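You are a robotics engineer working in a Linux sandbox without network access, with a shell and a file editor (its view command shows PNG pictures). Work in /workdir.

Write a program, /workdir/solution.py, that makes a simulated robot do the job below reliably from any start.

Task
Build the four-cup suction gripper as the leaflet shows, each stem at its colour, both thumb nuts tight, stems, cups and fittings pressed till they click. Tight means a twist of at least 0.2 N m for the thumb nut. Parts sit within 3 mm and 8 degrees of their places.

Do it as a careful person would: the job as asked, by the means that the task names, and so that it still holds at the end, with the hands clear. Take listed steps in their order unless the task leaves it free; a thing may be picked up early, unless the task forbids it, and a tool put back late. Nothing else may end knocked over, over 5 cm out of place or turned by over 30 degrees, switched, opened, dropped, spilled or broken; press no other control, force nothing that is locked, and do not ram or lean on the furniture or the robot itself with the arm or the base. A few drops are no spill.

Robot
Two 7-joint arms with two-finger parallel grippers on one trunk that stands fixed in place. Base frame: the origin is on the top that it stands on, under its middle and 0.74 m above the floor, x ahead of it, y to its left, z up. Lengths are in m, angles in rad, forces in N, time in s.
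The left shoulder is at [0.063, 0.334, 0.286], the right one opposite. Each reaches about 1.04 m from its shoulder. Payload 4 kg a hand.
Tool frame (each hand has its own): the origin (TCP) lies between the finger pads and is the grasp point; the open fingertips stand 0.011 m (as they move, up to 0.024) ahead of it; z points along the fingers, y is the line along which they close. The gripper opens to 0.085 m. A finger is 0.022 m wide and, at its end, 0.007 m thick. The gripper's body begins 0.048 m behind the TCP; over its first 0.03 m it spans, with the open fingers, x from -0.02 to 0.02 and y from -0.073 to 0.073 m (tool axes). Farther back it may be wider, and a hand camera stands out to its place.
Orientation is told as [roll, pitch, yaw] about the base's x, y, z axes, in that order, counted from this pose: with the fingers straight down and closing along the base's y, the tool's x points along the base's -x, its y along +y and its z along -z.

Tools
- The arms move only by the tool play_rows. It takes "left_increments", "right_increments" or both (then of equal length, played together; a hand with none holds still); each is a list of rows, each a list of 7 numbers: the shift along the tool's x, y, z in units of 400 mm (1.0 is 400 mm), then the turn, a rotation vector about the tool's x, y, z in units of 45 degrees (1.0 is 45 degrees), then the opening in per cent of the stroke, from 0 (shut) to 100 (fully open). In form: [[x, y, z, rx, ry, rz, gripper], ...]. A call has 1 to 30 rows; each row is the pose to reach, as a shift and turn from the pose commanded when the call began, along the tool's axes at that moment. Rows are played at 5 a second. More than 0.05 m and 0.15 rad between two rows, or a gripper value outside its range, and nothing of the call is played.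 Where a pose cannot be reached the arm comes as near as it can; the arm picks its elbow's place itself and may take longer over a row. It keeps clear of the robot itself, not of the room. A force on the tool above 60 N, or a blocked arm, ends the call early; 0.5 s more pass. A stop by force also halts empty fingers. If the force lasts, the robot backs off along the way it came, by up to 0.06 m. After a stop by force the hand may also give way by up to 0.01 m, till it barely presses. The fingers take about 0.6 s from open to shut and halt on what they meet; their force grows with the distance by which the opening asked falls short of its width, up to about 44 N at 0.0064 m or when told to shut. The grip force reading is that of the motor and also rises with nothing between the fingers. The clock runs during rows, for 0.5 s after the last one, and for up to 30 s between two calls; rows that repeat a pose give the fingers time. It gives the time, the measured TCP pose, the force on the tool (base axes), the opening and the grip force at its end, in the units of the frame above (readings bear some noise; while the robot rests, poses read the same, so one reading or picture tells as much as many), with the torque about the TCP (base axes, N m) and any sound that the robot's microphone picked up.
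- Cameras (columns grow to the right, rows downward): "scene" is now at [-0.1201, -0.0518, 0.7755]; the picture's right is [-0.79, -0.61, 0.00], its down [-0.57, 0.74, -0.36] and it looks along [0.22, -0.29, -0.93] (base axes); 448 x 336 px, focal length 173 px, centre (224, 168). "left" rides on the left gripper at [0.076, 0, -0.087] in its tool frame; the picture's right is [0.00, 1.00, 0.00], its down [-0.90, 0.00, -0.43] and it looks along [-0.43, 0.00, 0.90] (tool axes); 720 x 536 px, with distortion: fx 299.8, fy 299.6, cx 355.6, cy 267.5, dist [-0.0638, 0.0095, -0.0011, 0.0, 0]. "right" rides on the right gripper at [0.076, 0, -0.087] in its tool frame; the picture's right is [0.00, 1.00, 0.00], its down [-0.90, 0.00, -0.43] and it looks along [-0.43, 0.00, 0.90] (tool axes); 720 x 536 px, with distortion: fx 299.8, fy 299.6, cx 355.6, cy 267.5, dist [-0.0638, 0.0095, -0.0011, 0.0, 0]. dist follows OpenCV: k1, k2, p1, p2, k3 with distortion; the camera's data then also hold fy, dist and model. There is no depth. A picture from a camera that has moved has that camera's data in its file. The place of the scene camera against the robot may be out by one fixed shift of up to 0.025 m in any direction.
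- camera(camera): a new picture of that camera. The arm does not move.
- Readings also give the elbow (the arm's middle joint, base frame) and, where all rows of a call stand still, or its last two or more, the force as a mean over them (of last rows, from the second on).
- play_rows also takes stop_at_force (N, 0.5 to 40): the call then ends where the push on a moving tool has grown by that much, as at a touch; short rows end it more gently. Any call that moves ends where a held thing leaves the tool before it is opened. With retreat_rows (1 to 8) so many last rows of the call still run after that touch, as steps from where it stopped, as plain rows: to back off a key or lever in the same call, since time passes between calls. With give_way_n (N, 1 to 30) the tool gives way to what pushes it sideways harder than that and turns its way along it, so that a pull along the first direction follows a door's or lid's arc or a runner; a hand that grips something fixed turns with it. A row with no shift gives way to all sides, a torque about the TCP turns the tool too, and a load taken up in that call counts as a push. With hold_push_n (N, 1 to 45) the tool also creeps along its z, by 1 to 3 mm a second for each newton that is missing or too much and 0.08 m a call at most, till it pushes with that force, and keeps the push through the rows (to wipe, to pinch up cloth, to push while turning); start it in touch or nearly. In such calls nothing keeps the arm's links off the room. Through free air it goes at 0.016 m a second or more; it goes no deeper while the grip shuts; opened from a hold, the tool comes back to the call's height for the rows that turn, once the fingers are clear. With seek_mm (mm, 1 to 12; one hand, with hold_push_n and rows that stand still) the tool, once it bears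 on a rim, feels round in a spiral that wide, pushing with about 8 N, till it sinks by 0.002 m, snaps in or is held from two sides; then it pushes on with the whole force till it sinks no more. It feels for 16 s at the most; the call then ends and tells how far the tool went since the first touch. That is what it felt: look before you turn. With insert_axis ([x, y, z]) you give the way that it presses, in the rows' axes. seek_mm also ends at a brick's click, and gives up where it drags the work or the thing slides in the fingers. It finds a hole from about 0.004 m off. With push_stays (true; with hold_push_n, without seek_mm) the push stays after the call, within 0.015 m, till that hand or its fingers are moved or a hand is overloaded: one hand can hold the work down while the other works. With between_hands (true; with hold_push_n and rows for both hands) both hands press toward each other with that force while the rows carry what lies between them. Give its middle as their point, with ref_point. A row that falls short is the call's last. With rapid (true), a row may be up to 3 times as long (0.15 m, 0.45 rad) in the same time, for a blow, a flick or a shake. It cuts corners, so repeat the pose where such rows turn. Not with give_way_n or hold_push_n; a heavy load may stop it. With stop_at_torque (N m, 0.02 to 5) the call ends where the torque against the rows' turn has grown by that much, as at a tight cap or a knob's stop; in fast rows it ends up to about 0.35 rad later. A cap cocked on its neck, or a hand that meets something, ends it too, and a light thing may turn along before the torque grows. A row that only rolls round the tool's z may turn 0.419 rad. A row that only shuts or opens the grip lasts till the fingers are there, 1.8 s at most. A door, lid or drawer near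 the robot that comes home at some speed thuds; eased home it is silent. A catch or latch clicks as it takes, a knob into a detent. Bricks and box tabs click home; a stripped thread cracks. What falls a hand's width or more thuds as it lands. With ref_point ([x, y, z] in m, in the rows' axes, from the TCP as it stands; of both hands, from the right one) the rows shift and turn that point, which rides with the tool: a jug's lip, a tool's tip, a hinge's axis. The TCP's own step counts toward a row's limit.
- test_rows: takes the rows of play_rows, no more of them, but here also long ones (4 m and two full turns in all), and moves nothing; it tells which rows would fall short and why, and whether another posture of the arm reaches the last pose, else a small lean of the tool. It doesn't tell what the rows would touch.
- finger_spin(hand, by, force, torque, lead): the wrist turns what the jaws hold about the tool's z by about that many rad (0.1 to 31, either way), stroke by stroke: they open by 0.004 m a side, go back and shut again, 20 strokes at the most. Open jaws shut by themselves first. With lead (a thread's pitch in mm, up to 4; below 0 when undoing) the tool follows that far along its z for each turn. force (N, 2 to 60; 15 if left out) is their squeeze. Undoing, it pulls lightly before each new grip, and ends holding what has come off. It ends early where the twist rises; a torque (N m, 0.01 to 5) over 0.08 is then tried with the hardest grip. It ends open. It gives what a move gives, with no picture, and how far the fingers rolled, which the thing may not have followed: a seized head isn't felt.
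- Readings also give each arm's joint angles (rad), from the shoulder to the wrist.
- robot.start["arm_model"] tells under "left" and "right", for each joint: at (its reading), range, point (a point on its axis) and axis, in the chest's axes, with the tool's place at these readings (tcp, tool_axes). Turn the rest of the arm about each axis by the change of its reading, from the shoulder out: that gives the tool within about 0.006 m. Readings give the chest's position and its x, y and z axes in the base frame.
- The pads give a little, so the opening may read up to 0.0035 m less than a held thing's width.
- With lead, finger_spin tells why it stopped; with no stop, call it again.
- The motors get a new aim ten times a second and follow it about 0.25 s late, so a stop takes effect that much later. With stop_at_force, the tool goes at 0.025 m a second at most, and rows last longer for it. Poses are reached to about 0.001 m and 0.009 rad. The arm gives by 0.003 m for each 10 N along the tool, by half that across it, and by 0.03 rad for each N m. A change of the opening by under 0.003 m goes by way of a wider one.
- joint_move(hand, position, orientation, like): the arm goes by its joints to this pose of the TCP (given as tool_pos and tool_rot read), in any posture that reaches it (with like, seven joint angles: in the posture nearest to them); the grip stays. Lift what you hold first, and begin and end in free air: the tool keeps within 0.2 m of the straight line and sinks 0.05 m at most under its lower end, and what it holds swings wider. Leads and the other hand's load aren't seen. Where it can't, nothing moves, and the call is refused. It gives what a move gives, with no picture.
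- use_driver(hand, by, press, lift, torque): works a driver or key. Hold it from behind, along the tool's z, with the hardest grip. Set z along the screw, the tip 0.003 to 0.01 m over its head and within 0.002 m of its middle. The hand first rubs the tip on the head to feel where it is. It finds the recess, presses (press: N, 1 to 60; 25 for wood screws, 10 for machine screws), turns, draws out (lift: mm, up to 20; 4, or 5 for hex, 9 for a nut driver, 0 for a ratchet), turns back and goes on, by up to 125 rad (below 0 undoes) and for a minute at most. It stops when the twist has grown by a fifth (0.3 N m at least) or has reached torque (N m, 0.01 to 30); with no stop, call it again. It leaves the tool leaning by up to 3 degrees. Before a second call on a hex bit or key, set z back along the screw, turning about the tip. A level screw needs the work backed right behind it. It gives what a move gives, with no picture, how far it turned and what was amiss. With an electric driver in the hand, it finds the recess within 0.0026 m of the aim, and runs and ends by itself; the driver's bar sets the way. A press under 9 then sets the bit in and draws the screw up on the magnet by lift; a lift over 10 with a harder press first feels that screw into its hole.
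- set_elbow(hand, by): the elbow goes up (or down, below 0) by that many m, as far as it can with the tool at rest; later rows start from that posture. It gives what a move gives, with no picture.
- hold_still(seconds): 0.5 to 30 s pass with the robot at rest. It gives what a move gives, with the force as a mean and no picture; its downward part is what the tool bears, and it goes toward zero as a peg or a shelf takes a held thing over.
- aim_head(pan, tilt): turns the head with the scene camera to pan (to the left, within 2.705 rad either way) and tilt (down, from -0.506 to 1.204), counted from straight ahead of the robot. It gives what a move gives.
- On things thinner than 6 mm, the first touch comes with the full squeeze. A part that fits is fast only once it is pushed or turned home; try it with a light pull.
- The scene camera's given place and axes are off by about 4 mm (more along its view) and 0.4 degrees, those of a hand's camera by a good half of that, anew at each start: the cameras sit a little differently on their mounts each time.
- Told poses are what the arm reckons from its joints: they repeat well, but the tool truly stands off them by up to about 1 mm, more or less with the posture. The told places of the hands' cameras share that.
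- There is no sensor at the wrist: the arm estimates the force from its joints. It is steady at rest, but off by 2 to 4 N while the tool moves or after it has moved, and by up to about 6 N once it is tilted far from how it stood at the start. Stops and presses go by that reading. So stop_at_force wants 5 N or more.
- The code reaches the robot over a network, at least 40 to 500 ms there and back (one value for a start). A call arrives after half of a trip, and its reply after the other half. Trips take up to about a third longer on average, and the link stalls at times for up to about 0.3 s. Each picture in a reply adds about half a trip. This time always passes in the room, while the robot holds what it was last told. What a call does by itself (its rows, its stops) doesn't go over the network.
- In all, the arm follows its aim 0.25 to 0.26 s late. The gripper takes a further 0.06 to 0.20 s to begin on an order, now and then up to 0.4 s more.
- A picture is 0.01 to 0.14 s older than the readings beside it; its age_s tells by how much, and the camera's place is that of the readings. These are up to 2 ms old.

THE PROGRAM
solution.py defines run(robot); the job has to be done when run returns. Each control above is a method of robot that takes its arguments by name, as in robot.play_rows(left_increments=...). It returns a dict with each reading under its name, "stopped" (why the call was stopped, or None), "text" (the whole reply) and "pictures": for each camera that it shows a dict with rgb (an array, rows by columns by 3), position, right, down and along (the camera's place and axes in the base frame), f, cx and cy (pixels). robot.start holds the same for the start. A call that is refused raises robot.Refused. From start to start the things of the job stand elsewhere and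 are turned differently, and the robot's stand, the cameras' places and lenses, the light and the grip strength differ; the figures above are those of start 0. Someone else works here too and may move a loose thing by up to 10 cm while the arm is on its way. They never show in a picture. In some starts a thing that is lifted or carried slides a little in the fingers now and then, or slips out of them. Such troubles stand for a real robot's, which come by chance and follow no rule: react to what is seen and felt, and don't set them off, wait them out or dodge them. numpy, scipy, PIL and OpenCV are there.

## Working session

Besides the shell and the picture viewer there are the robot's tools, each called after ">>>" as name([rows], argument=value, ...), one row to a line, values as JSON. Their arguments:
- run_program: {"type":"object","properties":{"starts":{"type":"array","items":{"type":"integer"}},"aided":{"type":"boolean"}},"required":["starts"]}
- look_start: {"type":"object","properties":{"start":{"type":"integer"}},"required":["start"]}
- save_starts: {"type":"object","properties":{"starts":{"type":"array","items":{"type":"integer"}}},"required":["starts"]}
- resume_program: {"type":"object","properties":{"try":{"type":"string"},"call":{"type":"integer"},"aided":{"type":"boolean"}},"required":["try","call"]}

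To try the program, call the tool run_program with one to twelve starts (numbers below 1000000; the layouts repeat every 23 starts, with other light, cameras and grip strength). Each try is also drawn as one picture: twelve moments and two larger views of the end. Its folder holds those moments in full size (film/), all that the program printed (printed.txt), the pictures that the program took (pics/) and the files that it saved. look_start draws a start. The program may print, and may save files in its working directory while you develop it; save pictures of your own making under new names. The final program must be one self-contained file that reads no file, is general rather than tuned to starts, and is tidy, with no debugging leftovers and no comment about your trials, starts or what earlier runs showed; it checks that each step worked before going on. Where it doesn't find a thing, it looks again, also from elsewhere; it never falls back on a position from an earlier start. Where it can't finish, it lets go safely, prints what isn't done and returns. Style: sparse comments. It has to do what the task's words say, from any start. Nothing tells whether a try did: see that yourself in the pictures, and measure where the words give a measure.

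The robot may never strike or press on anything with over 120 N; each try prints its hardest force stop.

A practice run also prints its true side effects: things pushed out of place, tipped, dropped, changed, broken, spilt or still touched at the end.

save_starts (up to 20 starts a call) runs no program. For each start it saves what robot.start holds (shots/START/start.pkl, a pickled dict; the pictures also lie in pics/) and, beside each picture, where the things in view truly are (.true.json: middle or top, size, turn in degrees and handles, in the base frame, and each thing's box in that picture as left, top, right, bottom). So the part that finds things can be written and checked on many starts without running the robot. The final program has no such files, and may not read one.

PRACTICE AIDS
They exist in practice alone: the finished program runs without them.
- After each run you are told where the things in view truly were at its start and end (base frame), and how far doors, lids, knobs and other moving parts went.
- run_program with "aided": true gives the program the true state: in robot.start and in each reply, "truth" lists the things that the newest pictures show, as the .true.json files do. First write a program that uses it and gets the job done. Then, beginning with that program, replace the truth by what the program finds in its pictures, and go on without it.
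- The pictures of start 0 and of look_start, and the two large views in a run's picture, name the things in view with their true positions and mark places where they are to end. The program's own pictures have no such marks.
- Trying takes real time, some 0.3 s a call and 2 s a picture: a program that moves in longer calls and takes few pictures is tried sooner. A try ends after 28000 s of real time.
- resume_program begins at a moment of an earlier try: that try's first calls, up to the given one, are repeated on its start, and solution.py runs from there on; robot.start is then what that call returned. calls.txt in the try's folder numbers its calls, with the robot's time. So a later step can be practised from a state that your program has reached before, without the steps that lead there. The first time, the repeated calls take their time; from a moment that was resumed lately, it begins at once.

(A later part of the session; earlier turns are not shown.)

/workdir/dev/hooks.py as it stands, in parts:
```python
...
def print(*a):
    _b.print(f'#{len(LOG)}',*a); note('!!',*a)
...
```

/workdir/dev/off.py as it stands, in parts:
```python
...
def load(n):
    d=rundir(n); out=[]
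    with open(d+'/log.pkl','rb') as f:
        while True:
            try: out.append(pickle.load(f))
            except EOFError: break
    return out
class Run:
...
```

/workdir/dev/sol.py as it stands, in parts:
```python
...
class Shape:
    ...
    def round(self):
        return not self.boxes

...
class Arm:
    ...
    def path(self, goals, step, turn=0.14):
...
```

```bash
cd /workdir; cat dev/hooks.py dev/dbg.py dev/tr.sh dev/off.py dev/ed.py; ls runs | tail -20
```

```text
VERBOSE[0]=False
import builtins as _b, traceback as _tb, time as _time
def print(*a):
    _b.print(f'#{len(LOG)}',*a); note('!!',*a)
def _p(P): return f"{(P[:3,3]*1000).round(1).tolist()} tilt {tilt_of(P)/DEG:.0f} ax {P[:3,2].round(2).tolist()} yaw {yaw_of(P)/DEG:.1f}"
_M=[]
_fit0,_merit0,_find0,_plan0=fit,merit_of,find,plan_grasp
def fit(*a,**k):
    v,s=_fit0(*a,**k); _M.append(f"fit {s:.2f} {(v*1000).round(1).tolist()}"); return v,s
def merit_of(*a,**k):
    m=_merit0(*a,**k); _M[-1]=f"merit {m:.2f}"; return m
def find(shape,*a,**k):
    n=len(_M); t=_time.process_time(); o=_find0(shape,*a,**k); del _M[n:]
    note('find',next((q.name for q in (PLUG,NUT,CUP,GASKET,PLATE,*FITTINGS) if q.shape is shape),'body' if shape is BODY else 'board'),f'{_time.process_time()-t:.0f}s',[(round(float(m),2),(p[:3,3]*1000).round().astype(int).tolist(),round(tilt_of(p)/DEG)) for m,p in o[:5]]); return o
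def plan_grasp(*a):
    t,w=_plan0(*a); note('grasp',_p(t),w); return t,w
def _hook(cls,name,tell,before=None):
    f=getattr(cls,name)
    def g(s,*a,**k):
        n=len(_M); r='EXC'
        if before: note(name,before(s,*a))
        try: r=f(s,*a,**k); return r
        finally:
            try:
                if tell: note(name,tell(s,r,*a),'|',' ; '.join(_M[n:][-7:]))
            except Exception as e: note(name,'hook failed',e)
            del _M[n:]
    setattr(cls,name,g)
def _dump(s):
    _pk.dump((s.arm.eye.told,s.arm.eye.mount),open('eye_right.pkl','wb'))
    with open('world.pkl','ab') as f: _pk.dump(dict(n=len(LOG),body=s.body,home=s.body_home,boards=[p for _,p in s.boards],sounds=list(s.link.sounds),colours=getattr(s,'colours',None),hold=s.hold and (s.hold.pose,s.hold.width),load=s.load and s.parts.index(s.load),parts=[(p.kind.name,p.pose,p.known,p.standing,p.port,p.mounted) for p in s.parts]),f)
    return ''
_hook(Job,'calibrate',lambda s,r:_dump(s))
_hook(Job,'install',None,lambda s,k,port,f:f'======== {k.name} {port}'+_dump(s))
_hook(Job,'confirm',lambda s,r,p,q:_p(p.pose))
_hook(Job,'measure_hold',lambda s,r,*a:_p(s.hold.pose),lambda s,*a:_p(s.hold.pose)+_dump(s))
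_hook(Job,'follow_body',lambda s,r,*a:f'{r} {_p(s.body)}')
_hook(Job,'find_body',lambda s,r,*a:_p(s.body))
_hook(Job,'check_seated',lambda s,r,*a:r)
_hook(Job,'spot',lambda s,r,p,*a:f'{r} {_p(p.pose)} standing {p.standing}',lambda s,*a:_dump(s))
_hook(Job,'pocket_filled',lambda s,r,u,q:f'{u} {r}')
_run0=run
def run(robot):
    try: _run0(robot)
    except Exception: print(_tb.format_exc())

# ---- development only
import pickle as _pk, os as _os
np.set_printoptions(precision=4, suppress=True, linewidth=170)
_call = Link.call
LOG = []
VERBOSE = [True]
def _logged(self, name, **a):
    r = _call(self, name, **a)
    n = len(LOG) + 1
    h = a.get('hand') or a.get('camera') or ('left' if 'left_increments' in a else 'right')
    rec = {k: v for k, v in r.items() if k != 'pictures'}
    rec.update(n=n, name=name, args=a, hand=h)
    if name == 'camera':
        pic = dict(r['pictures'][h]); _os.makedirs('my', exist_ok=True)
        cv2.imwrite(f'my/{n:04d}.png', np.asarray(pic.pop('rgb'))[..., ::-1], [cv2.IMWRITE_PNG_COMPRESSION, 1])
        rec['pic'] = pic; rec['state'] = {k: v for k, v in self.state.items() if k not in ('pictures', 'truth')}
    LOG.append(rec)
    with open('log.pkl', 'ab') as f: _pk.dump(rec, f)
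    if 'clock' in r:
        extra = {k: v for k, v in r.items() if not k.startswith(('left_', 'right_', 'chest', 'left joints', 'right joints', 'head')) and k not in ('text', 'truth', 'pictures', 'clock') and not k.startswith('stopped in') and v is not None}
        if extra.get('stopped'): extra['stopped'] = extra['stopped'].replace('stopped in ', '').replace(' (right hand)', '').replace('the force on the tool changed by as much as was asked', 'force').replace('the torque grew by the amount asked', 'torque').split('; the commanded pose')[0]
        opt = {k: v for k, v in a.items() if 'increments' not in k and k != 'hand'}
        line = f"#{n} {r['clock']} {h[0]} {'' if name == 'play_rows' else name} {opt or ''} p{[round(1000 * v, 1) for v in r[h + '_tool_pos']]} r{r[h + '_tool_rot']} F{r[h + '_ft_force']} T{r[h + '_torque']} o{r[h + '_opening']} g{r[h + '_grip_force']} {extra or ''}"
    else:
        line = f"#{n} {name} {h} {r['text'] if name != 'camera' else ''}"
    with open('trace.txt', 'a') as f: f.write(line + '\n')
    if VERBOSE[0]: print(line)
    return r
Link.call = _logged
def truth(link, name):
    for r in reversed([link.robot.start] + LOG):
        t = [t for t in r.get('truth', []) if t['name'] == name]
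        if t: return t
    return []
def tpose(t): return flat(t['centre'][0], t['centre'][1], t['foot_top_z'][0], t['yaw'] * DEG)
def note(*a):
    line = ' '.join(str(x) for x in a)
    with open('trace.txt', 'a') as f: f.write('   ' + line + '\n')
    if VERBOSE[0]: print('  ', line)

#!/bin/bash
# tr.sh 20 24 from to [width]
awk -v a=$3 -v b=$4 '/^#/{n=substr($1,2)+0} n>=a&&n<=b' /workdir/runs/$(printf %03d $1)_start$2/trace.txt | grep -v 'camera right' | sed -E 's/ T\[[^]]*\]//; s/, /,/g; s/stop_at_force/saf/; s/stop_at_torque/sat/; s/  +/ /g' | tr -d "'" | cut -c1-${5:-190}
import sys, pickle, glob, os
sys.path.insert(0,'/workdir/dev')
from sol import *
np.set_printoptions(precision=4, suppress=True, linewidth=170)
def rundir(n): return glob.glob(f'/workdir/runs/{n[0]:03d}_start{n[1]}' if isinstance(n,tuple) else f'/workdir/runs/{int(n):03d}_*')[0]
def load(n):
    d=rundir(n); out=[]
    with open(d+'/log.pkl','rb') as f:
        while True:
            try: out.append(pickle.load(f))
            except EOFError: break
    return out
class Run:
    def __init__(s,n): s.d=rundir(n); s.log=load(n); s.eyes={}; s.c={}
    def tool(s,n):
        r=s.log[n-1]; h=r['hand']; st=r.get('state',r); a=st[h+'_tool_rot']
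        return tool_at(st[h+'_tool_pos'],a[2],a[1],a[0])
    def shot(s,n):
        if n in s.c: return s.c[n]
        r=s.log[n-1]; h=r['hand']; pic=dict(r['pic']); pic['rgb']=cv2.imread(f'{s.d}/my/{n:04d}.png')[...,::-1]
        if h not in s.eyes:
            s.eyes[h]=Eye(pic,s.tool(n))
            if os.path.exists(f'{s.d}/eye_{h}.pkl'): s.eyes[h].told,s.eyes[h].mount=pickle.load(open(f'{s.d}/eye_{h}.pkl','rb'))
        if len(s.c)>40: s.c.clear()
        s.c[n]=Shot(pic,s.eyes[h],s.tool(n),r['state'][h+'_opening']); s.c[n].n=n; return s.c[n]
    def cams(s,h='right'): return [r['n'] for r in s.log if r['name']=='camera' and r['hand']==h]
def draw(sights,zoom=3,box=None,pad=12,mask=False,size=None,label=None):
    sh=sights[0].shot if not isinstance(sights,Shot) else sights
    if isinstance(sights,Shot): sights=[]
    px=[s.pixels[s.visible()] for s in sights]
    if box is None:
        a=np.concatenate(px) if px else np.zeros((0,2))
        box=(0,0,720,536) if len(a)==0 else (max(0,int(a[:,0].min())-pad),max(0,int(a[:,1].min())-pad),min(720,int(a[:,0].max())+pad),min(536,int(a[:,1].max())+pad))
    if size: zoom=min(size[0]/(box[2]-box[0]),size[1]/(box[3]-box[1]))
    im=sh.rgb.copy()
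    if mask: im[...,2]+=60*(1-sh.free)
    im=cv2.resize(np.clip(im[box[1]:box[3],box[0]:box[2]],0,255).astype(np.uint8),None,fx=zoom,fy=zoom,interpolation=cv2.INTER_CUBIC)
    for p in px:
        for u,v in p: cv2.circle(im,(int(((u-box[0]+.5)*zoom-.5)*8),int(((v-box[1]+.5)*zoom-.5)*8)),8,(255,0,255),-1,cv2.LINE_AA,3)
    cv2.putText(im,label or str(getattr(sh,'n','')),(2,12),0,0.45,(255,255,0),1)
    return im
def mont(ims,cols,out='/tmp/m.png'):
    h=max(i.shape[0] for i in ims); w=max(i.shape[1] for i in ims)
    W=np.zeros((h*((len(ims)+cols-1)//cols),w*cols,3),np.uint8)
    for k,i in enumerate(ims): W[k//cols*h:k//cols*h+i.shape[0],k%cols*w:k%cols*w+i.shape[1]]=i
    cv2.imwrite(out,W[...,::-1])
class FShape(Shape):
    def ring(self, radius, z, x=0.0):
        angle = np.linspace(0, 2 * np.pi, 30, endpoint=False); cos, sin = np.cos(angle), np.sin(angle)
        return self.edge(np.c_[x + radius * cos, radius * sin, z + 0 * cos], np.c_[-sin, cos, 0 * cos])
    def turned(self, profile, x=0.0):
        profile = np.array(profile, float); self.profiles.append((x * MM, profile * MM))
        for a, b in zip(profile, profile[1:]):
            if a[1]!=b[1]: self.cones += [(x * MM, *((a + (b - a) * (k + 0.5) / 5) * MM), (b[0] - a[0]) / (b[1] - a[1])) for k in range(5)]
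        return self
def ortho(q,P,z,hx,hy,s=3,grid=True):
    u,v=np.meshgrid(np.arange(-hx,hx,1/s),np.arange(-hy,hy,1/s))
    pts=apply(P,np.stack([u,v,z+0*u],-1)*MM); px=q.project(pts).astype(np.float32)
    im=cv2.remap(q.rgb,px,None,cv2.INTER_LINEAR).astype(np.uint8)
    for x in range(-hx,hx,10):
        for y in range(-hy,hy,10):
            if grid: cv2.circle(im,((x+hx)*s,(y+hy)*s),2 if x%50==0 and y%50==0 else 1,(255,0,255) if x%50==0 or y%50==0 else (0,0,0),-1)
    return im
def tp(t): return flat(t['centre'][0], t['centre'][1], t['foot_top_z'][0], t['yaw'] * DEG)
def ed(path,*pairs):
    p='/workdir/'+path; s=open(p).read()
    for a,b in zip(pairs[::2],pairs[1::2]):
        assert s.count(a)==1,(path,s.count(a),a[:70]); s=s.replace(a,b)
    open(p,'w').write(s)
def swap(path,start,end,new):
    p='/workdir/'+path; s=open(p).read(); a=s.index(start); b=s.index(end,a+1) if end else len(s)
    open(p,'w').write(s[:a]+new+s[b:])
011_start8
012_start8
013_start8
014_start8
015_start8
016_start8
017_start8
018_start8
019_start23
019_start24
019_start25
019_start26
019_start27
019_start28
020_start23
020_start24
020_start25
020_start26
020_start27
020_start28
```

```bash
cd /workdir && dev/tr.sh 20 25 20 70 220
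```

```text
#20 71.5 r p[240.1,-0.2,160.9] r[0.0,0.0,-1.396] F[-0.8,-0.4,2.0] o0.0851 g0.1 
#22 75.2 r p[239.9,-0.3,160.0] r[-0.002,0.0,-2.501] F[0.9,1.5,1.6] o0.0851 g0.0 
#24 78.8 r p[240.7,-0.7,160.0] r[-0.004,-0.003,2.685] F[-1.8,1.4,3.1] o0.0851 g0.1 
 find board 4s [(0.63,[205,1,0],0),(0.44,[190,2,0],0),(0.42,[207,38,0],0),(0.4,[203,-20,0],0),(0.37,[191,22,0],0)]
 find bellows cup 1s [(0.71,[199,32,8],0),(0.69,[195,-28,8],0),(0.68,[203,92,8],0),(0.68,[191,-88,8],0)]
 find red stem 1s [(0.56,[127,37,11],0)]
 find yellow stem 1s [(0.7,[119,-83,11],0),(0.17,[274,63,11],0)]
 find green stem 1s [(0.45,[131,97,11],0)]
 find blue stem 1s [(0.58,[123,-23,11],0)]
 find vacuum sensor 1s [(0.74,[270,-3,11],0),(0.1,[274,10,11],0)]
 find hose coupler 1s [(0.46,[265,-73,11],0)]
 find brass silencer 1s [(0.64,[274,67,11],0)]
 find board 4s [(0.71,[205,1,0],0),(0.53,[206,17,0],0),(0.51,[190,2,0],0),(0.48,[207,38,0],0),(0.46,[203,-27,0],0)]
#26 98.4 r p[199.9,-720.4,160.0] r[0.002,-0.002,3.139] F[0.7,2.1,1.7] o0.0851 g0.1 
#27 103.9 l p[182.3,-292.0,87.3] r[0.003,0.438,1.531] F[-1.8,-0.1,-0.9] o0.0851 g0.2 
#28 106.8 l {saf: 10} p[182.1,-311.4,44.7] r[0.004,0.438,1.529] F[-1.0,-0.6,1.3] o0.0851 g0.0 {left hand out of reach,approached as far as the arm can: "row 11 (row 11: the arm would meet the robots body; short by 0.005 
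#29 107.8 l {saf: 10} p[182.2,-311.3,44.8] r[0.004,0.438,1.529] F[-0.8,-0.5,1.4] o0.0851 g0.0 {left hand out of reach,approached as far as the arm can: "row 2 (row 2: the arm would meet the robots body; short by 0.006 m 
#30 113.5 l p[450.1,400.2,279.4] r[0.0,0.007,1.569] F[-0.9,-0.3,-0.1] o0.0851 g0.1 
#31 118.0 r p[311.6,-319.2,160.3] r[0.002,-0.002,-2.004] F[-1.5,0.4,-0.5] o0.0851 g0.0 
#33 121.6 r p[311.6,-319.9,160.3] r[-0.002,-0.002,-3.103] F[-0.1,1.6,-0.5] o0.0851 g0.0 
#35 125.3 r p[312.0,-319.7,160.3] r[0.002,-0.001,2.075] F[-0.9,1.0,0.7] o0.0851 g0.1 
 find body 4s [(0.59,[183,-320,0],0),(0.36,[180,-384,0],0),(0.35,[176,-448,0],0),(0.31,[186,-256,0],0),(0.25,[182,-340,0],0)]
 find_body [182.6,-320.0,0.0] tilt 0 ax [0.0,0.0,1.0] yaw 87.4 | 
#37 133.2 r p[199.9,-720.3,159.3] r[0.0,0.0,-3.14] F[-0.1,1.1,-0.4] o0.0851 g0.0 
#38 137.8 l p[184.3,-293.5,81.8] r[-0.003,0.433,1.525] F[-0.9,-0.1,0.2] o0.0851 g0.1 
#39 140.5 l {saf: 10} p[182.9,-312.8,45.2] r[0.002,0.44,1.527] F[-0.1,-0.8,0.8] o0.0851 g0.1 {left hand out of reach,approached as far as the arm can: "row 10 (row 10: the arm would meet the robots body; short by 0.005 m
#40 141.6 l {saf: 10} p[182.9,-312.6,45.2] r[0.002,0.44,1.527] F[0.0,-0.8,0.7] o0.0851 g0.0 {left hand out of reach,approached as far as the arm can: "row 2 (row 2: the arm would meet the robots body; short by 0.005 m an
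#41 148.5 l p[450.1,398.5,279.8] r[0.0,-0.002,1.569] F[-1.0,1.4,0.0] o0.0851 g0.1 
#42 153.1 r p[312.0,-320.2,160.1] r[0.0,-0.002,-2.009] F[-1.2,-0.8,-0.1] o0.0851 g0.1 
#44 156.7 r p[312.1,-320.4,159.6] r[-0.002,0.005,-3.11] F[-0.2,0.4,0.4] o0.0851 g0.1 
#46 160.4 r p[312.5,-320.2,159.8] r[0.0,-0.003,2.075] F[-0.4,0.7,1.7] o0.0851 g0.2 
 find body 4s [(0.62,[183,-320,0],0),(0.36,[177,-448,0],0),(0.33,[185,-256,0],0),(0.26,[182,-339,0],0),(0.25,[184,-287,0],0)]
 find_body [182.6,-320.1,0.0] tilt 0 ax [0.0,0.0,1.0] yaw 87.4 | 
#48 168.2 r p[200.0,-720.1,159.7] r[-0.002,0.0,3.14] F[0.8,1.6,2.0] o0.0851 g0.1 
#49 172.9 l p[183.5,-294.6,85.7] r[-0.003,0.44,1.527] F[-2.2,0.5,0.8] o0.0851 g0.0 
#50 176.6 l {saf: 10} p[183.2,-311.8,45.4] r[-0.003,0.441,1.529] F[-0.7,-0.4,0.4] o0.0851 g0.0 {left hand out of reach,approached as far as the arm can: "row 11 (row 11: the arm would meet the robots body; short by 0.006
#51 177.6 l {saf: 10} p[183.0,-312.1,43.9] r[-0.003,0.441,1.529] F[-0.6,-0.6,0.3] o0.0851 g0.0 {left hand out of reach,approached as far as the arm can: "row 2 (row 2: the arm would meet the robots body; short by 0.005 m
#52 179.6 l p[181.9,-312.0,43.7] r[0.003,0.44,1.522] F[-3.7,0.1,1.3] o0.0541 g40.0 
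#53 184.2 l p[310.1,-306.7,42.0] r[0.007,0.438,1.557] F[-10.3,0.0,3.4] o0.0541 g39.8 
#54 186.4 l p[310.6,-306.7,41.8] r[0.007,0.436,1.56] F[-0.7,-0.2,-0.2] o0.0851 g0.2 
#55 191.2 l p[454.2,398.2,280.5] r[0.003,0.002,1.566] F[-0.9,-0.5,0.4] o0.0851 g0.0 
#56 195.8 r p[312.3,-319.8,159.7] r[-0.002,0.003,-2.007] F[-1.5,0.9,1.6] o0.0851 g0.1 
#58 199.4 r p[312.4,-320.0,159.7] r[0.001,0.0,-3.108] F[0.2,-0.7,1.2] o0.0851 g0.0 
#60 203.1 r p[311.6,-320.3,160.0] r[-0.002,-0.002,2.079] F[0.7,0.2,0.9] o0.0851 g0.0 
 find body 4s [(0.52,[311,-313,0],0),(0.33,[312,-185,0],0),(0.3,[311,-249,0],0),(0.27,[310,-441,0],0),(0.21,[311,-338,0],0)]
 find_body [311.1,-313.1,0.0] tilt 0 ax [0.0,0.0,1.0] yaw 89.7 | 
 !! Stopped: the body could not be brought within reach. Not done: finding the parts,filter plugs,gasket,port plate,thumb nuts,fittings,stems,cups,putting the gripper back.
#62 208.6 r p[311.5,-320.1,190.8] r[-0.004,0.0,2.077] F[-0.3,1.3,-0.4] o0.0851 g0.0 
```

```bash
cd /workdir && grep -m1 "would meet" runs/020_start25/trace.txt | cut -c1-600; for s in 23 24 26 27 28; do grep -E "find_body|^#[0-9]+ [0-9.]+ l " runs/020_start$s/trace.txt | sed -E 's/ T\[[^]]*\]//; s/, /,/g' | cut -c1-150 | head -9; echo; done
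```

```text
#28 106.8 l  {'stop_at_force': 10} p[182.1, -311.4, 44.7] r[0.004, 0.438, 1.529] F[-1.0, -0.6, 1.3] T[0.11, -0.12, 0.25] o0.0851 g0.0 {'left hand out of reach, approached as far as the arm can': "row 11 (row 11: the arm would meet the robot's body; short by 0.005 m and 0.0 rad)"}
#1 3.2 l   p[449.3,400.4,279.8] r[-0.002,0.0,1.573] F[-0.6,0.3,-1.4] o0.0851 g0.0 
   find_body [189.2,-304.6,-0.0] tilt 0 ax [0.0,0.0,1.0] yaw 86.1 | 
#27 99.5 l   p[189.8,-278.6,85.7] r[0.0,0.438,1.503] F[2.2,-0.8,1.5] o0.0851 g0.0 
#28 102.3 l  {'stop_at_force': 10} p[188.9,-299.4,40.3] r[0.0,0.44,1.503] F[1.2,-0.7,2.1] o0.0851 g0.1 
#29 104.0 l   p[188.9,-299.6,40.3] r[0.0,0.441,1.501] F[5.9,-0.5,0.9] o0.0539 g39.8 
#30 108.4 l   p[310.7,-308.4,38.8] r[0.009,0.433,1.573] F[-2.2,-0.6,1.3] o0.0539 g39.8 
#31 109.6 l   p[315.3,-308.7,41.7] r[0.001,0.438,1.57] F[2.0,-0.7,1.6] o0.0847 g0.1 
#32 115.0 l   p[450.5,398.4,279.8] r[0.0,-0.002,1.569] F[0.4,0.0,1.4] o0.0847 g0.0 
   find_body [311.6,-312.2,0.0] tilt 0 ax [0.0,0.0,1.0] yaw 90.1 | 

#1 3.2 l   p[449.2,400.1,280.3] r[-0.003,0.002,1.569] F[-0.7,0.9,0.0] o0.0852 g0.1 
   find_body [203.4,-313.0,0.0] tilt 0 ax [0.0,0.0,1.0] yaw 96.8 | 
#27 103.2 l   p[201.3,-287.2,84.2] r[0.004,0.435,1.691] F[-1.7,1.5,-0.6] o0.0852 g0.1 
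#28 105.9 l  {'stop_at_force': 10} p[204.5,-307.8,40.7] r[-0.002,0.442,1.688] F[-3.4,0.8,0.7] o0.0852 g0.1 
#29 107.9 l   p[202.1,-308.5,40.4] r[0.007,0.444,1.691] F[-4.4,-0.6,0.3] o0.054 g31.0 
#30 112.3 l   p[312.1,-315.3,37.6] r[0.012,0.433,1.572] F[-8.6,2.0,1.0] o0.054 g32.0 
#31 114.0 l   p[312.6,-315.2,37.3] r[0.011,0.433,1.572] F[-1.7,1.3,-0.5] o0.0848 g0.0 
#32 119.5 l   p[450.7,399.5,279.8] r[0.0,-0.004,1.567] F[-1.3,0.2,-1.2] o0.0848 g0.0 
   find_body [312.9,-318.2,0.0] tilt 0 ax [0.0,0.0,1.0] yaw 89.9 | 

#1 3.8 l   p[450.6,400.4,279.8] r[0.002,0.002,1.573] F[-0.3,-1.0,-1.0] o0.0853 g0.1 
   find_body [218.5,-290.8,-0.0] tilt 0 ax [0.0,0.0,1.0] yaw 93.1 | 
#27 106.7 l   p[215.9,-264.3,83.3] r[0.002,0.44,1.623] F[0.9,1.3,1.1] o0.0853 g0.0 
#28 109.5 l  {'stop_at_force': 10} p[218.3,-285.3,39.4] r[0.002,0.44,1.625] F[0.5,1.0,1.0] o0.0853 g0.0 
#29 111.4 l   p[217.2,-285.5,39.7] r[0.004,0.44,1.623] F[-3.1,2.0,2.9] o0.054 g39.0 
#30 115.4 l   p[313.6,-303.1,37.5] r[0.011,0.431,1.583] F[-7.1,2.9,1.2] o0.054 g38.9 
#31 117.2 l   p[314.3,-303.2,37.5] r[0.011,0.434,1.587] F[-0.1,1.8,0.8] o0.0848 g0.1 
#32 122.7 l   p[449.6,398.8,281.2] r[-0.002,0.002,1.567] F[-0.5,0.5,-1.1] o0.0848 g0.1 
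   find_body [314.9,-307.0,0.0] tilt 0 ax [0.0,0.0,1.0] yaw 90.9 | 

#1 3.8 l   p[450.3,399.4,279.3] r[0.003,0.002,1.572] F[-1.3,-1.2,-1.0] o0.0851 g0.0 
   find_body [186.9,-315.7,0.0] tilt 0 ax [0.0,0.0,1.0] yaw 93.7 | 
#27 105.1 l   p[185.5,-289.4,84.2] r[-0.004,0.438,1.632] F[0.2,-1.3,0.0] o0.0851 g0.1 
#28 107.8 l  {'stop_at_force': 10} p[187.0,-310.5,39.9] r[-0.004,0.438,1.634] F[0.3,0.4,0.5] o0.0851 g0.1 
#29 109.7 l   p[186.0,-310.2,40.0] r[-0.002,0.44,1.632] F[-0.5,-0.4,0.7] o0.0541 g43.0 
#30 114.5 l   p[313.1,-305.0,38.2] r[0.007,0.436,1.574] F[-3.4,-2.8,-0.5] o0.0541 g42.6 
#31 115.8 l   p[316.0,-305.7,40.8] r[-0.001,0.44,1.569] F[0.1,0.2,0.3] o0.0848 g0.0 
#32 121.3 l   p[449.5,399.8,280.5] r[0.0,0.0,1.574] F[-0.5,0.4,-0.3] o0.0848 g0.0 
   find_body [313.7,-309.8,0.0] tilt 0 ax [0.0,0.0,1.0] yaw 90.2 | 

#1 3.2 l   p[450.0,400.3,279.4] r[0.003,0.002,1.571] F[0.0,-0.2,0.3] o0.0851 g0.0 
   find_body [209.5,-324.1,0.0] tilt 0 ax [0.0,0.0,1.0] yaw 93.3 | 
#27 102.8 l   p[209.2,-297.7,83.5] r[-0.005,0.436,1.628] F[0.9,1.2,1.3] o0.0851 g0.1 
#28 105.5 l  {'stop_at_force': 10} p[209.2,-319.1,40.5] r[-0.005,0.436,1.628] F[2.0,3.1,1.5] o0.0851 g0.0 
#29 107.9 l   p[208.4,-319.0,39.9] r[0.002,0.437,1.632] F[0.2,4.7,4.4] o0.0541 g43.8 
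#30 112.0 l   p[314.4,-307.0,38.6] r[0.009,0.438,1.573] F[-1.8,2.5,-3.6] o0.0541 g44.0 
#31 113.7 l   p[314.8,-307.1,38.7] r[0.009,0.438,1.574] F[-0.8,1.8,1.1] o0.0851 g0.2 
#32 119.2 l   p[450.8,399.1,281.3] r[-0.006,0.003,1.565] F[0.1,0.1,0.3] o0.0851 g0.0 
   find_body [314.7,-311.7,0.0] tilt 0 ax [0.0,0.0,1.0] yaw 90.0 | 
```

```bash
cd /workdir && dev/tr.sh 20 28 262 290 420
```

```text
#262 596.3 r {rapid: True} p[314.8,-376.2,75.9] r[0.003,0.003,-1.566] F[1.6,-0.9,0.4] o0.0344 g0.0 
#263 597.4 r p[314.5,-376.0,75.8] r[0.002,0.003,-1.568] F[-0.4,-1.0,1.2] o0.0243 g44.0 
#264 598.4 r {sat: 0.3} p[314.4,-376.0,75.7] r[0.002,0.003,-1.606] F[0.3,1.2,-0.6] o0.0243 g43.8 {stopped: row 2: torque}
#265 599.5 r p[314.4,-376.0,75.7] r[0.002,0.003,-1.604] F[0.8,1.5,-1.6] o0.0344 g0.1 
#266 600.8 r p[314.1,-375.8,106.5] r[0.002,0.003,-1.604] F[0.0,0.3,-0.2] o0.0344 g0.0 
#267 604.8 r p[315.0,-375.9,147.0] r[-0.004,0.002,3.14] F[-0.8,-1.2,-2.6] o0.0851 g0.1 
 follow_body True [314.5,-312.3,0.0] tilt 0 ax [0.0,0.0,1.0] yaw 90.3 | fit 0.75 [-0.2,0.0,-0.0,-0.4]
 check_seated None | fit 0.60 [-1.1] ; merit 0.51
 install ======== hose coupler -128
 grasp [255.4,-70.9,61.1] tilt 180 ax [0.0,0.0,-1.0] yaw -164.4 16
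#269 608.3 r p[259.5,-87.9,110.1] r[0.0,-0.002,-2.89] F[2.0,0.6,-0.9] o0.0301 g0.1 {right hand out of reach,approached as far as the arm can: row 9 (row 9: joint 1 at its end (1 is at the shoulder); short by 0.017 m and 0.017 rad)}
#270 609.4 r p[260.0,-87.8,141.1] r[0.0,0.002,-2.89] F[0.5,-0.1,-0.6] o0.0301 g0.2 
#271 610.5 r p[256.4,-74.6,141.0] r[0.001,0.0,-2.873] F[1.9,-0.8,0.4] o0.0301 g0.0 {right hand out of reach,approached as far as the arm can: row 2 (row 2: joint 1 at its end (1 is at the shoulder); short by 0.004 m and 0.0 rad)}
#272 611.7 r p[256.3,-75.5,171.1] r[0.0,0.002,-2.873] F[-0.6,1.3,-1.0] o0.0301 g0.0 
#273 613.0 r p[256.3,-70.5,149.2] r[-0.002,-0.003,-2.868] F[1.9,0.1,-0.8] o0.0301 g0.1 {right hand out of reach,approached as far as the arm can: row 3 (row 3: joint 1 at its end (1 is at the shoulder); short by 0.007 m and 0.0 rad)}
#274 614.1 r p[256.5,-70.1,180.1] r[-0.005,0.0,-2.868] F[0.9,-2.7,0.2] o0.0301 g0.1 
 !! hose coupler: the hand did not get there; trying again
#275 615.5 r p[256.1,-70.3,209.5] r[-0.005,-0.002,-2.868] F[-0.9,-0.5,-0.8] o0.0301 g0.1 
#276 616.4 r p[256.0,-70.2,209.4] r[-0.004,-0.002,-2.868] F[-0.5,-0.6,-0.8] o0.0301 g0.1 
#277 620.1 r p[255.5,-70.4,159.7] r[0.0,0.0,2.594] F[0.4,1.4,-0.7] o0.0851 g0.0 
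#279 623.8 r p[256.0,-71.2,159.7] r[-0.003,0.001,-2.588] F[0.3,0.2,-1.9] o0.0851 g0.0 
#281 627.6 r p[255.7,-70.8,159.7] r[0.002,0.001,-1.489] F[-0.6,-0.2,-0.4] o0.0851 g0.0 
 spot 
 find hose coupler 2s [(0.54,[254,-71,9],1),(0.31,[292,-167,15],52),(0.29,[245,-85,-7],19)]
 spot True [254.5,-71.0,11.0] tilt 0 ax [0.0,0.0,1.0] yaw -0.0 standing True | 
 grasp [254.5,-71.0,61.1] tilt 180 ax [0.0,0.0,-1.0] yaw -165.0 16
#283 632.1 r p[256.1,-70.9,150.1] r[0.003,0.007,-1.871] F[0.7,-0.1,0.0] o0.0301 g0.0 {right hand out of reach,approached as far as the arm can: row 5 (row 5: joint 1 at its end (1 is at the shoulder); short by 0.005 m and 0.087 rad)}
#284 633.2 r p[256.3,-70.5,179.7] r[0.005,0.007,-1.871] F[0.9,-0.1,-0.5] o0.0301 g0.0 
#285 635.3 r p[255.9,-71.7,143.5] r[-0.009,0.005,-2.469] F[1.1,0.1,-2.1] o0.0301 g0.0 {right hand out of reach,approached as far as the arm can: row 7 (row 7: joint 1 at its end (1 is at the shoulder); short by 0.006 m and 0.07 rad)}
#286 636.4 r p[255.9,-72.1,173.7] r[-0.009,0.007,-2.47] F[1.5,-0.4,-0.3] o0.0301 g0.1 
#287 638.6 r p[254.8,-70.9,152.9] r[0.003,-0.004,-2.876] F[-0.2,0.6,-2.4] o0.0301 g0.2 {right hand out of reach,approached as far as the arm can: row 6 (row 6: joint 1 at its end (1 is at the shoulder); short by 0.01 m and 0.0 rad)}
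#288 639.8 r p[254.8,-71.4,183.7] r[0.003,-0.002,-2.878] F[1.0,-1.4,-0.4] o0.0301 g0.0 
 !! hose coupler: the hand did not get there; trying again
#289 641.2 r p[255.2,-71.1,213.6] r[0.003,-0.002,-2.878] F[-0.3,-0.9,-0.7] o0.0301 g0.1 
#290 642.1 r p[255.1,-71.0,213.2] r[0.003,-0.004,-2.876] F[-0.9,-0.8,-1.0] o0.0301 g0.1 
```

```bash
cd /workdir && cat > /tmp/j.py <<'E'
import sys; sys.path.insert(0,'/workdir/dev')
from off import *
R=Run((int(sys.argv[1]),int(sys.argv[2])))
a,b,st=map(int,sys.argv[3:6])
for r in R.log[a-1:b:st]:
    if 'clock' in r: print(r['n'],np.round(np.array(r['right_tool_pos'])*1000).astype(int).tolist(),round(r['right_tool_rot'][2],2),r['right_joint angles'],r['right_elbow'])
E
python3 /tmp/j.py 20 28 1 300 5; python3 - <<'E'
import pickle,glob
s=pickle.load(open(sorted(glob.glob('/workdir/shots/*/start.pkl'))[0],'rb'))
for k,v in s['arm_model']['right'].items(): print(k,v)
E
cat dev/kin.py
```

```text
1 [168, -663, 330] -0.0 [-0.826, 0.096, 0.487, 1.693, -0.045, 1.361, -1.824] [0.085, -0.3662, 0.704]
6 [240, -600, 160] -2.62 [-1.159, 0.258, -0.209, 2.11, 0.077, 0.777, 1.419] [0.0971, -0.4291, 0.693]
16 [240, -300, 160] -3.03 [0.211, -0.059, 0.049, 2.482, 0.003, 0.721, -0.058] [0.0368, -0.34, 0.7061]
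26 [199, -720, 160] 3.14 [1.162, -0.654, 2.054, 1.864, 0.674, 1.052, 0.607] [-0.0258, -0.567, 0.6229]
31 [200, -720, 160] 3.14 [1.164, -0.654, 2.054, 1.862, 0.675, 1.052, 0.606] [-0.0258, -0.567, 0.6229]
41 [248, -514, 62] -2.91 [1.691, -0.539, 2.354, 2.443, 0.916, 0.471, 0.108] [0.102, -0.5381, 0.649]
51 [314, -215, 119] 3.14 [2.82, -0.349, 2.307, 2.332, 0.459, 0.618, -0.866] [0.197, -0.3591, 0.6829]
56 [291, -545, 39] 2.96 [1.929, -0.602, 2.615, 2.3, 0.787, 0.417, -0.154] [0.1591, -0.545, 0.634]
61 [314, -280, 68] 2.1 [2.859, -0.429, 2.648, 2.449, 0.59, 0.365, -1.778] [0.2309, -0.3609, 0.67]
71 [292, -695, 39] 2.95 [1.454, -0.974, 2.096, 1.923, 1.079, 0.951, -0.101] [0.035, -0.6739, 0.527]
76 [315, -344, 59] 2.1 [2.454, -0.522, 2.409, 2.47, 0.932, 0.433, -1.899] [0.2298, -0.4478, 0.6529]
81 [247, -725, 75] 2.9 [1.267, -0.995, 1.93, 1.881, 1.068, 1.107, -0.023] [-0.031, -0.6679, 0.5199]
86 [248, -725, 59] 2.9 [1.288, -1.009, 1.972, 1.892, 1.093, 1.068, -0.04] [-0.0252, -0.6731, 0.5151]
91 [315, -408, 59] 2.1 [2.108, -0.607, 2.234, 2.436, 1.04, 0.552, -1.785] [0.1938, -0.524, 0.6338]
101 [266, -311, 118] 1.58 [2.361, -0.176, 2.274, 2.529, 0.267, 0.515, -1.878] [0.1201, -0.3669, 0.701]
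106 [314, -311, 56] 1.58 [2.7, -0.483, 2.587, 2.478, 0.82, 0.344, -2.416] [0.2421, -0.397, 0.6601]
116 [263, -312, 122] 1.56 [2.349, -0.15, 2.269, 2.527, 0.232, 0.531, -1.854] [0.112, -0.3599, 0.7029]
121 [314, -313, 61] 1.57 [2.686, -0.471, 2.559, 2.468, 0.782, 0.379, -2.395] [0.236, -0.3969, 0.6621]
131 [250, -590, 62] 2.83 [1.351, -0.874, 1.922, 2.271, 1.152, 0.908, -0.513] [0.0039, -0.6441, 0.56]
141 [313, -248, 113] -1.58 [2.431, -0.944, 1.492, 2.381, 1.061, 1.178, -0.035] [0.3229, -0.5409, 0.5369]
146 [314, -248, 80] -1.57 [2.532, -1.293, 1.365, 2.421, 1.234, 1.491, -0.26] [0.3962, -0.552, 0.4071]
151 [313, -248, 80] -1.58 [2.552, -1.316, 1.344, 2.423, 1.236, 1.531, -0.298] [0.4031, -0.5472, 0.398]
156 [314, -247, 79] 1.41 [2.775, -0.468, 2.361, 2.416, 0.73, 0.494, -2.752] [0.239, -0.381, 0.663]
161 [314, -248, 79] 1.41 [2.813, -0.452, 2.407, 2.416, 0.702, 0.483, -2.724] [0.236, -0.372, 0.6661]
166 [313, -248, 78] -1.59 [2.562, -1.365, 1.309, 2.424, 1.239, 1.585, -0.319] [0.4088, -0.546, 0.3781]
171 [313, -248, 78] -1.59 [2.525, -1.237, 1.414, 2.426, 1.237, 1.422, -0.258] [0.3889, -0.55, 0.429]
176 [314, -247, 76] 1.41 [2.847, -0.449, 2.463, 2.419, 0.668, 0.452, -2.679] [0.2362, -0.366, 0.667]
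181 [313, -248, 76] 1.42 [2.836, -0.452, 2.452, 2.419, 0.679, 0.457, -2.683] [0.2369, -0.368, 0.666]
186 [313, -248, 76] -1.59 [2.524, -1.234, 1.431, 2.426, 1.243, 1.405, -0.25] [0.388, -0.5502, 0.431]
191 [313, -248, 76] -1.58 [2.534, -1.302, 1.375, 2.426, 1.248, 1.487, -0.271] [0.3981, -0.552, 0.4038]
201 [250, -650, 36] 2.77 [1.269, -1.428, 1.532, 2.126, 1.426, 1.534, -0.628] [-0.0521, -0.7301, 0.3521]
206 [316, -376, 82] 2.89 [2.009, -1.114, 1.489, 2.44, 1.208, 1.279, -1.527] [0.2289, -0.665, 0.477]
211 [314, -376, 82] -1.58 [2.096, -1.443, 1.21, 2.443, 1.211, 1.696, 0.112] [0.2771, -0.6858, 0.3461]
216 [314, -374, 80] 1.42 [2.377, -0.414, 2.506, 2.436, 0.586, 0.435, -2.093] [0.1909, -0.4329, 0.6728]
221 [314, -375, 79] 1.42 [2.386, -0.414, 2.522, 2.438, 0.585, 0.428, -2.087] [0.1921, -0.4309, 0.673]
226 [315, -376, 80] -1.58 [2.063, -1.349, 1.306, 2.443, 1.227, 1.567, 0.164] [0.2619, -0.686, 0.3849]
231 [315, -376, 79] -1.58 [2.086, -1.393, 1.271, 2.44, 1.222, 1.63, 0.136] [0.2718, -0.6851, 0.3661]
236 [314, -375, 77] 1.41 [2.375, -0.422, 2.501, 2.44, 0.627, 0.429, -2.147] [0.1942, -0.4351, 0.6709]
241 [315, -376, 78] 1.42 [2.395, -0.417, 2.519, 2.44, 0.628, 0.426, -2.142] [0.194, -0.4309, 0.672]
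246 [315, -376, 77] -1.58 [2.077, -1.396, 1.278, 2.445, 1.232, 1.618, 0.145] [0.2688, -0.6868, 0.3651]
251 [315, -376, 76] -1.59 [2.047, -1.286, 1.375, 2.447, 1.237, 1.478, 0.19] [0.2539, -0.6822, 0.4099]
256 [314, -376, 76] 1.41 [2.002, -0.929, 1.682, 2.449, 1.194, 1.026, -2.897] [0.2111, -0.6269, 0.5431]
261 [314, -376, 76] -2.19 [2.063, -1.346, 1.326, 2.447, 1.237, 1.55, -0.436] [0.2619, -0.6849, 0.386]
266 [314, -376, 106] -1.6 [2.075, -1.367, 1.166, 2.412, 1.133, 1.674, 0.126] [0.267, -0.685, 0.3769]
271 [256, -75, 141] -2.87 [3.065, -0.841, 1.6, 2.178, 0.948, 1.162, -1.688] [0.3699, -0.3421, 0.5709]
276 [256, -70, 209] -2.87 [2.983, -0.752, 1.447, 2.053, 0.778, 1.3, -1.562] [0.3409, -0.364, 0.5971]
281 [256, -71, 160] -1.49 [3.06, -0.895, 1.489, 2.143, 0.948, 1.281, -0.346] [0.3839, -0.3449, 0.554]
286 [256, -72, 174] -2.47 [3.009, -0.747, 1.559, 2.129, 0.829, 1.168, -1.176] [0.3399, -0.355, 0.599]
291 [255, -70, 160] 2.6 [3.058, -0.621, 1.747, 2.143, 0.74, 1.014, -2.265] [0.3, -0.3371, 0.6321]
at [-0.06493, 0.1014, 0.53582, 1.65789, -0.04922, 1.39696, -2.52776]
range [[-3.05433, 3.05433], [-2.19911, 2.19911], [-3.05433, 3.05433], [0.03491, 2.53073], [-3.05433, 3.05433], [-2.04204, 2.04204], [-3.05433, 3.05433]]
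point [[0.06, -0.33, -0.1283], [0.0597, -0.3354, 0.0], [0.0805, -0.3431, 0.2093], [0.1053, -0.3392, 0.4183], [0.2774, -0.4512, 0.3819], [0.3632, -0.5106, 0.3635], [0.3629, -0.5109, 0.1961]]
axis [[0.0, 0.0, 1.0], [0.0649, 0.9979, 0.0], [-0.1009, 0.0066, -0.9949], [0.5627, 0.8251, -0.0516], [-0.8086, 0.5623, 0.1732], [0.5704, 0.8213, -0.0032], [0.002, 0.0025, 1.0]]
slides [False, False, False, False, False, False, False]
tcp [0.3627, -0.5112, 0.054]
tool_axes [[-1.0, -0.0068, 0.002], [-0.0068, 1.0, -0.0025], [-0.002, -0.0025, -1.0]]
import numpy as np, pickle
from scipy.spatial.transform import Rotation as Rot
from scipy.optimize import least_squares
R0=np.diag([-1.,1,-1])
def rmat(rpy): return Rot.from_euler('xyz',rpy).as_matrix()@R0
def rpy(R): return Rot.from_matrix(R@R0).as_euler('xyz')
class Kin:
    def __init__(s,start,h):
        m=start['arm_model'][h]; s.c=np.array(start['chest position'])
        s.at=np.array(m['at']); s.rng=np.array(m['range']); s.pt=np.array(m['point'])+s.c
        s.ax=np.array(m['axis']); s.ax/=np.linalg.norm(s.ax,axis=1)[:,None]
        s.tcp=np.array(m['tcp'])+s.c; s.R=np.array(m['tool_axes']).T
    def fk(s,q,full=False):
        R=np.eye(3);t=np.zeros(3);P=[]
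        for i in range(7):
            P.append(R@s.pt[i]+t)
            Ri=Rot.from_rotvec(s.ax[i]*(q[i]-s.at[i])).as_matrix()
            t=t+R@(s.pt[i]-Ri@s.pt[i]);R=R@Ri
        return (R@s.tcp+t,R@s.R,P) if full else (R@s.tcp+t,R@s.R)
    def ik(s,p,R,q0,m=0.0):
        def f(q):
            a,B=s.fk(q); return np.r_[a-p,0.3*Rot.from_matrix(B@R.T).as_rotvec(),1e-4*(q-q0)]
        r=least_squares(f,np.clip(q0,s.rng[:,0]+m+1e-6,s.rng[:,1]-m-1e-6),bounds=(s.rng[:,0]+m,s.rng[:,1]-m))
        return r.x,np.linalg.norm(r.fun[:6])
```

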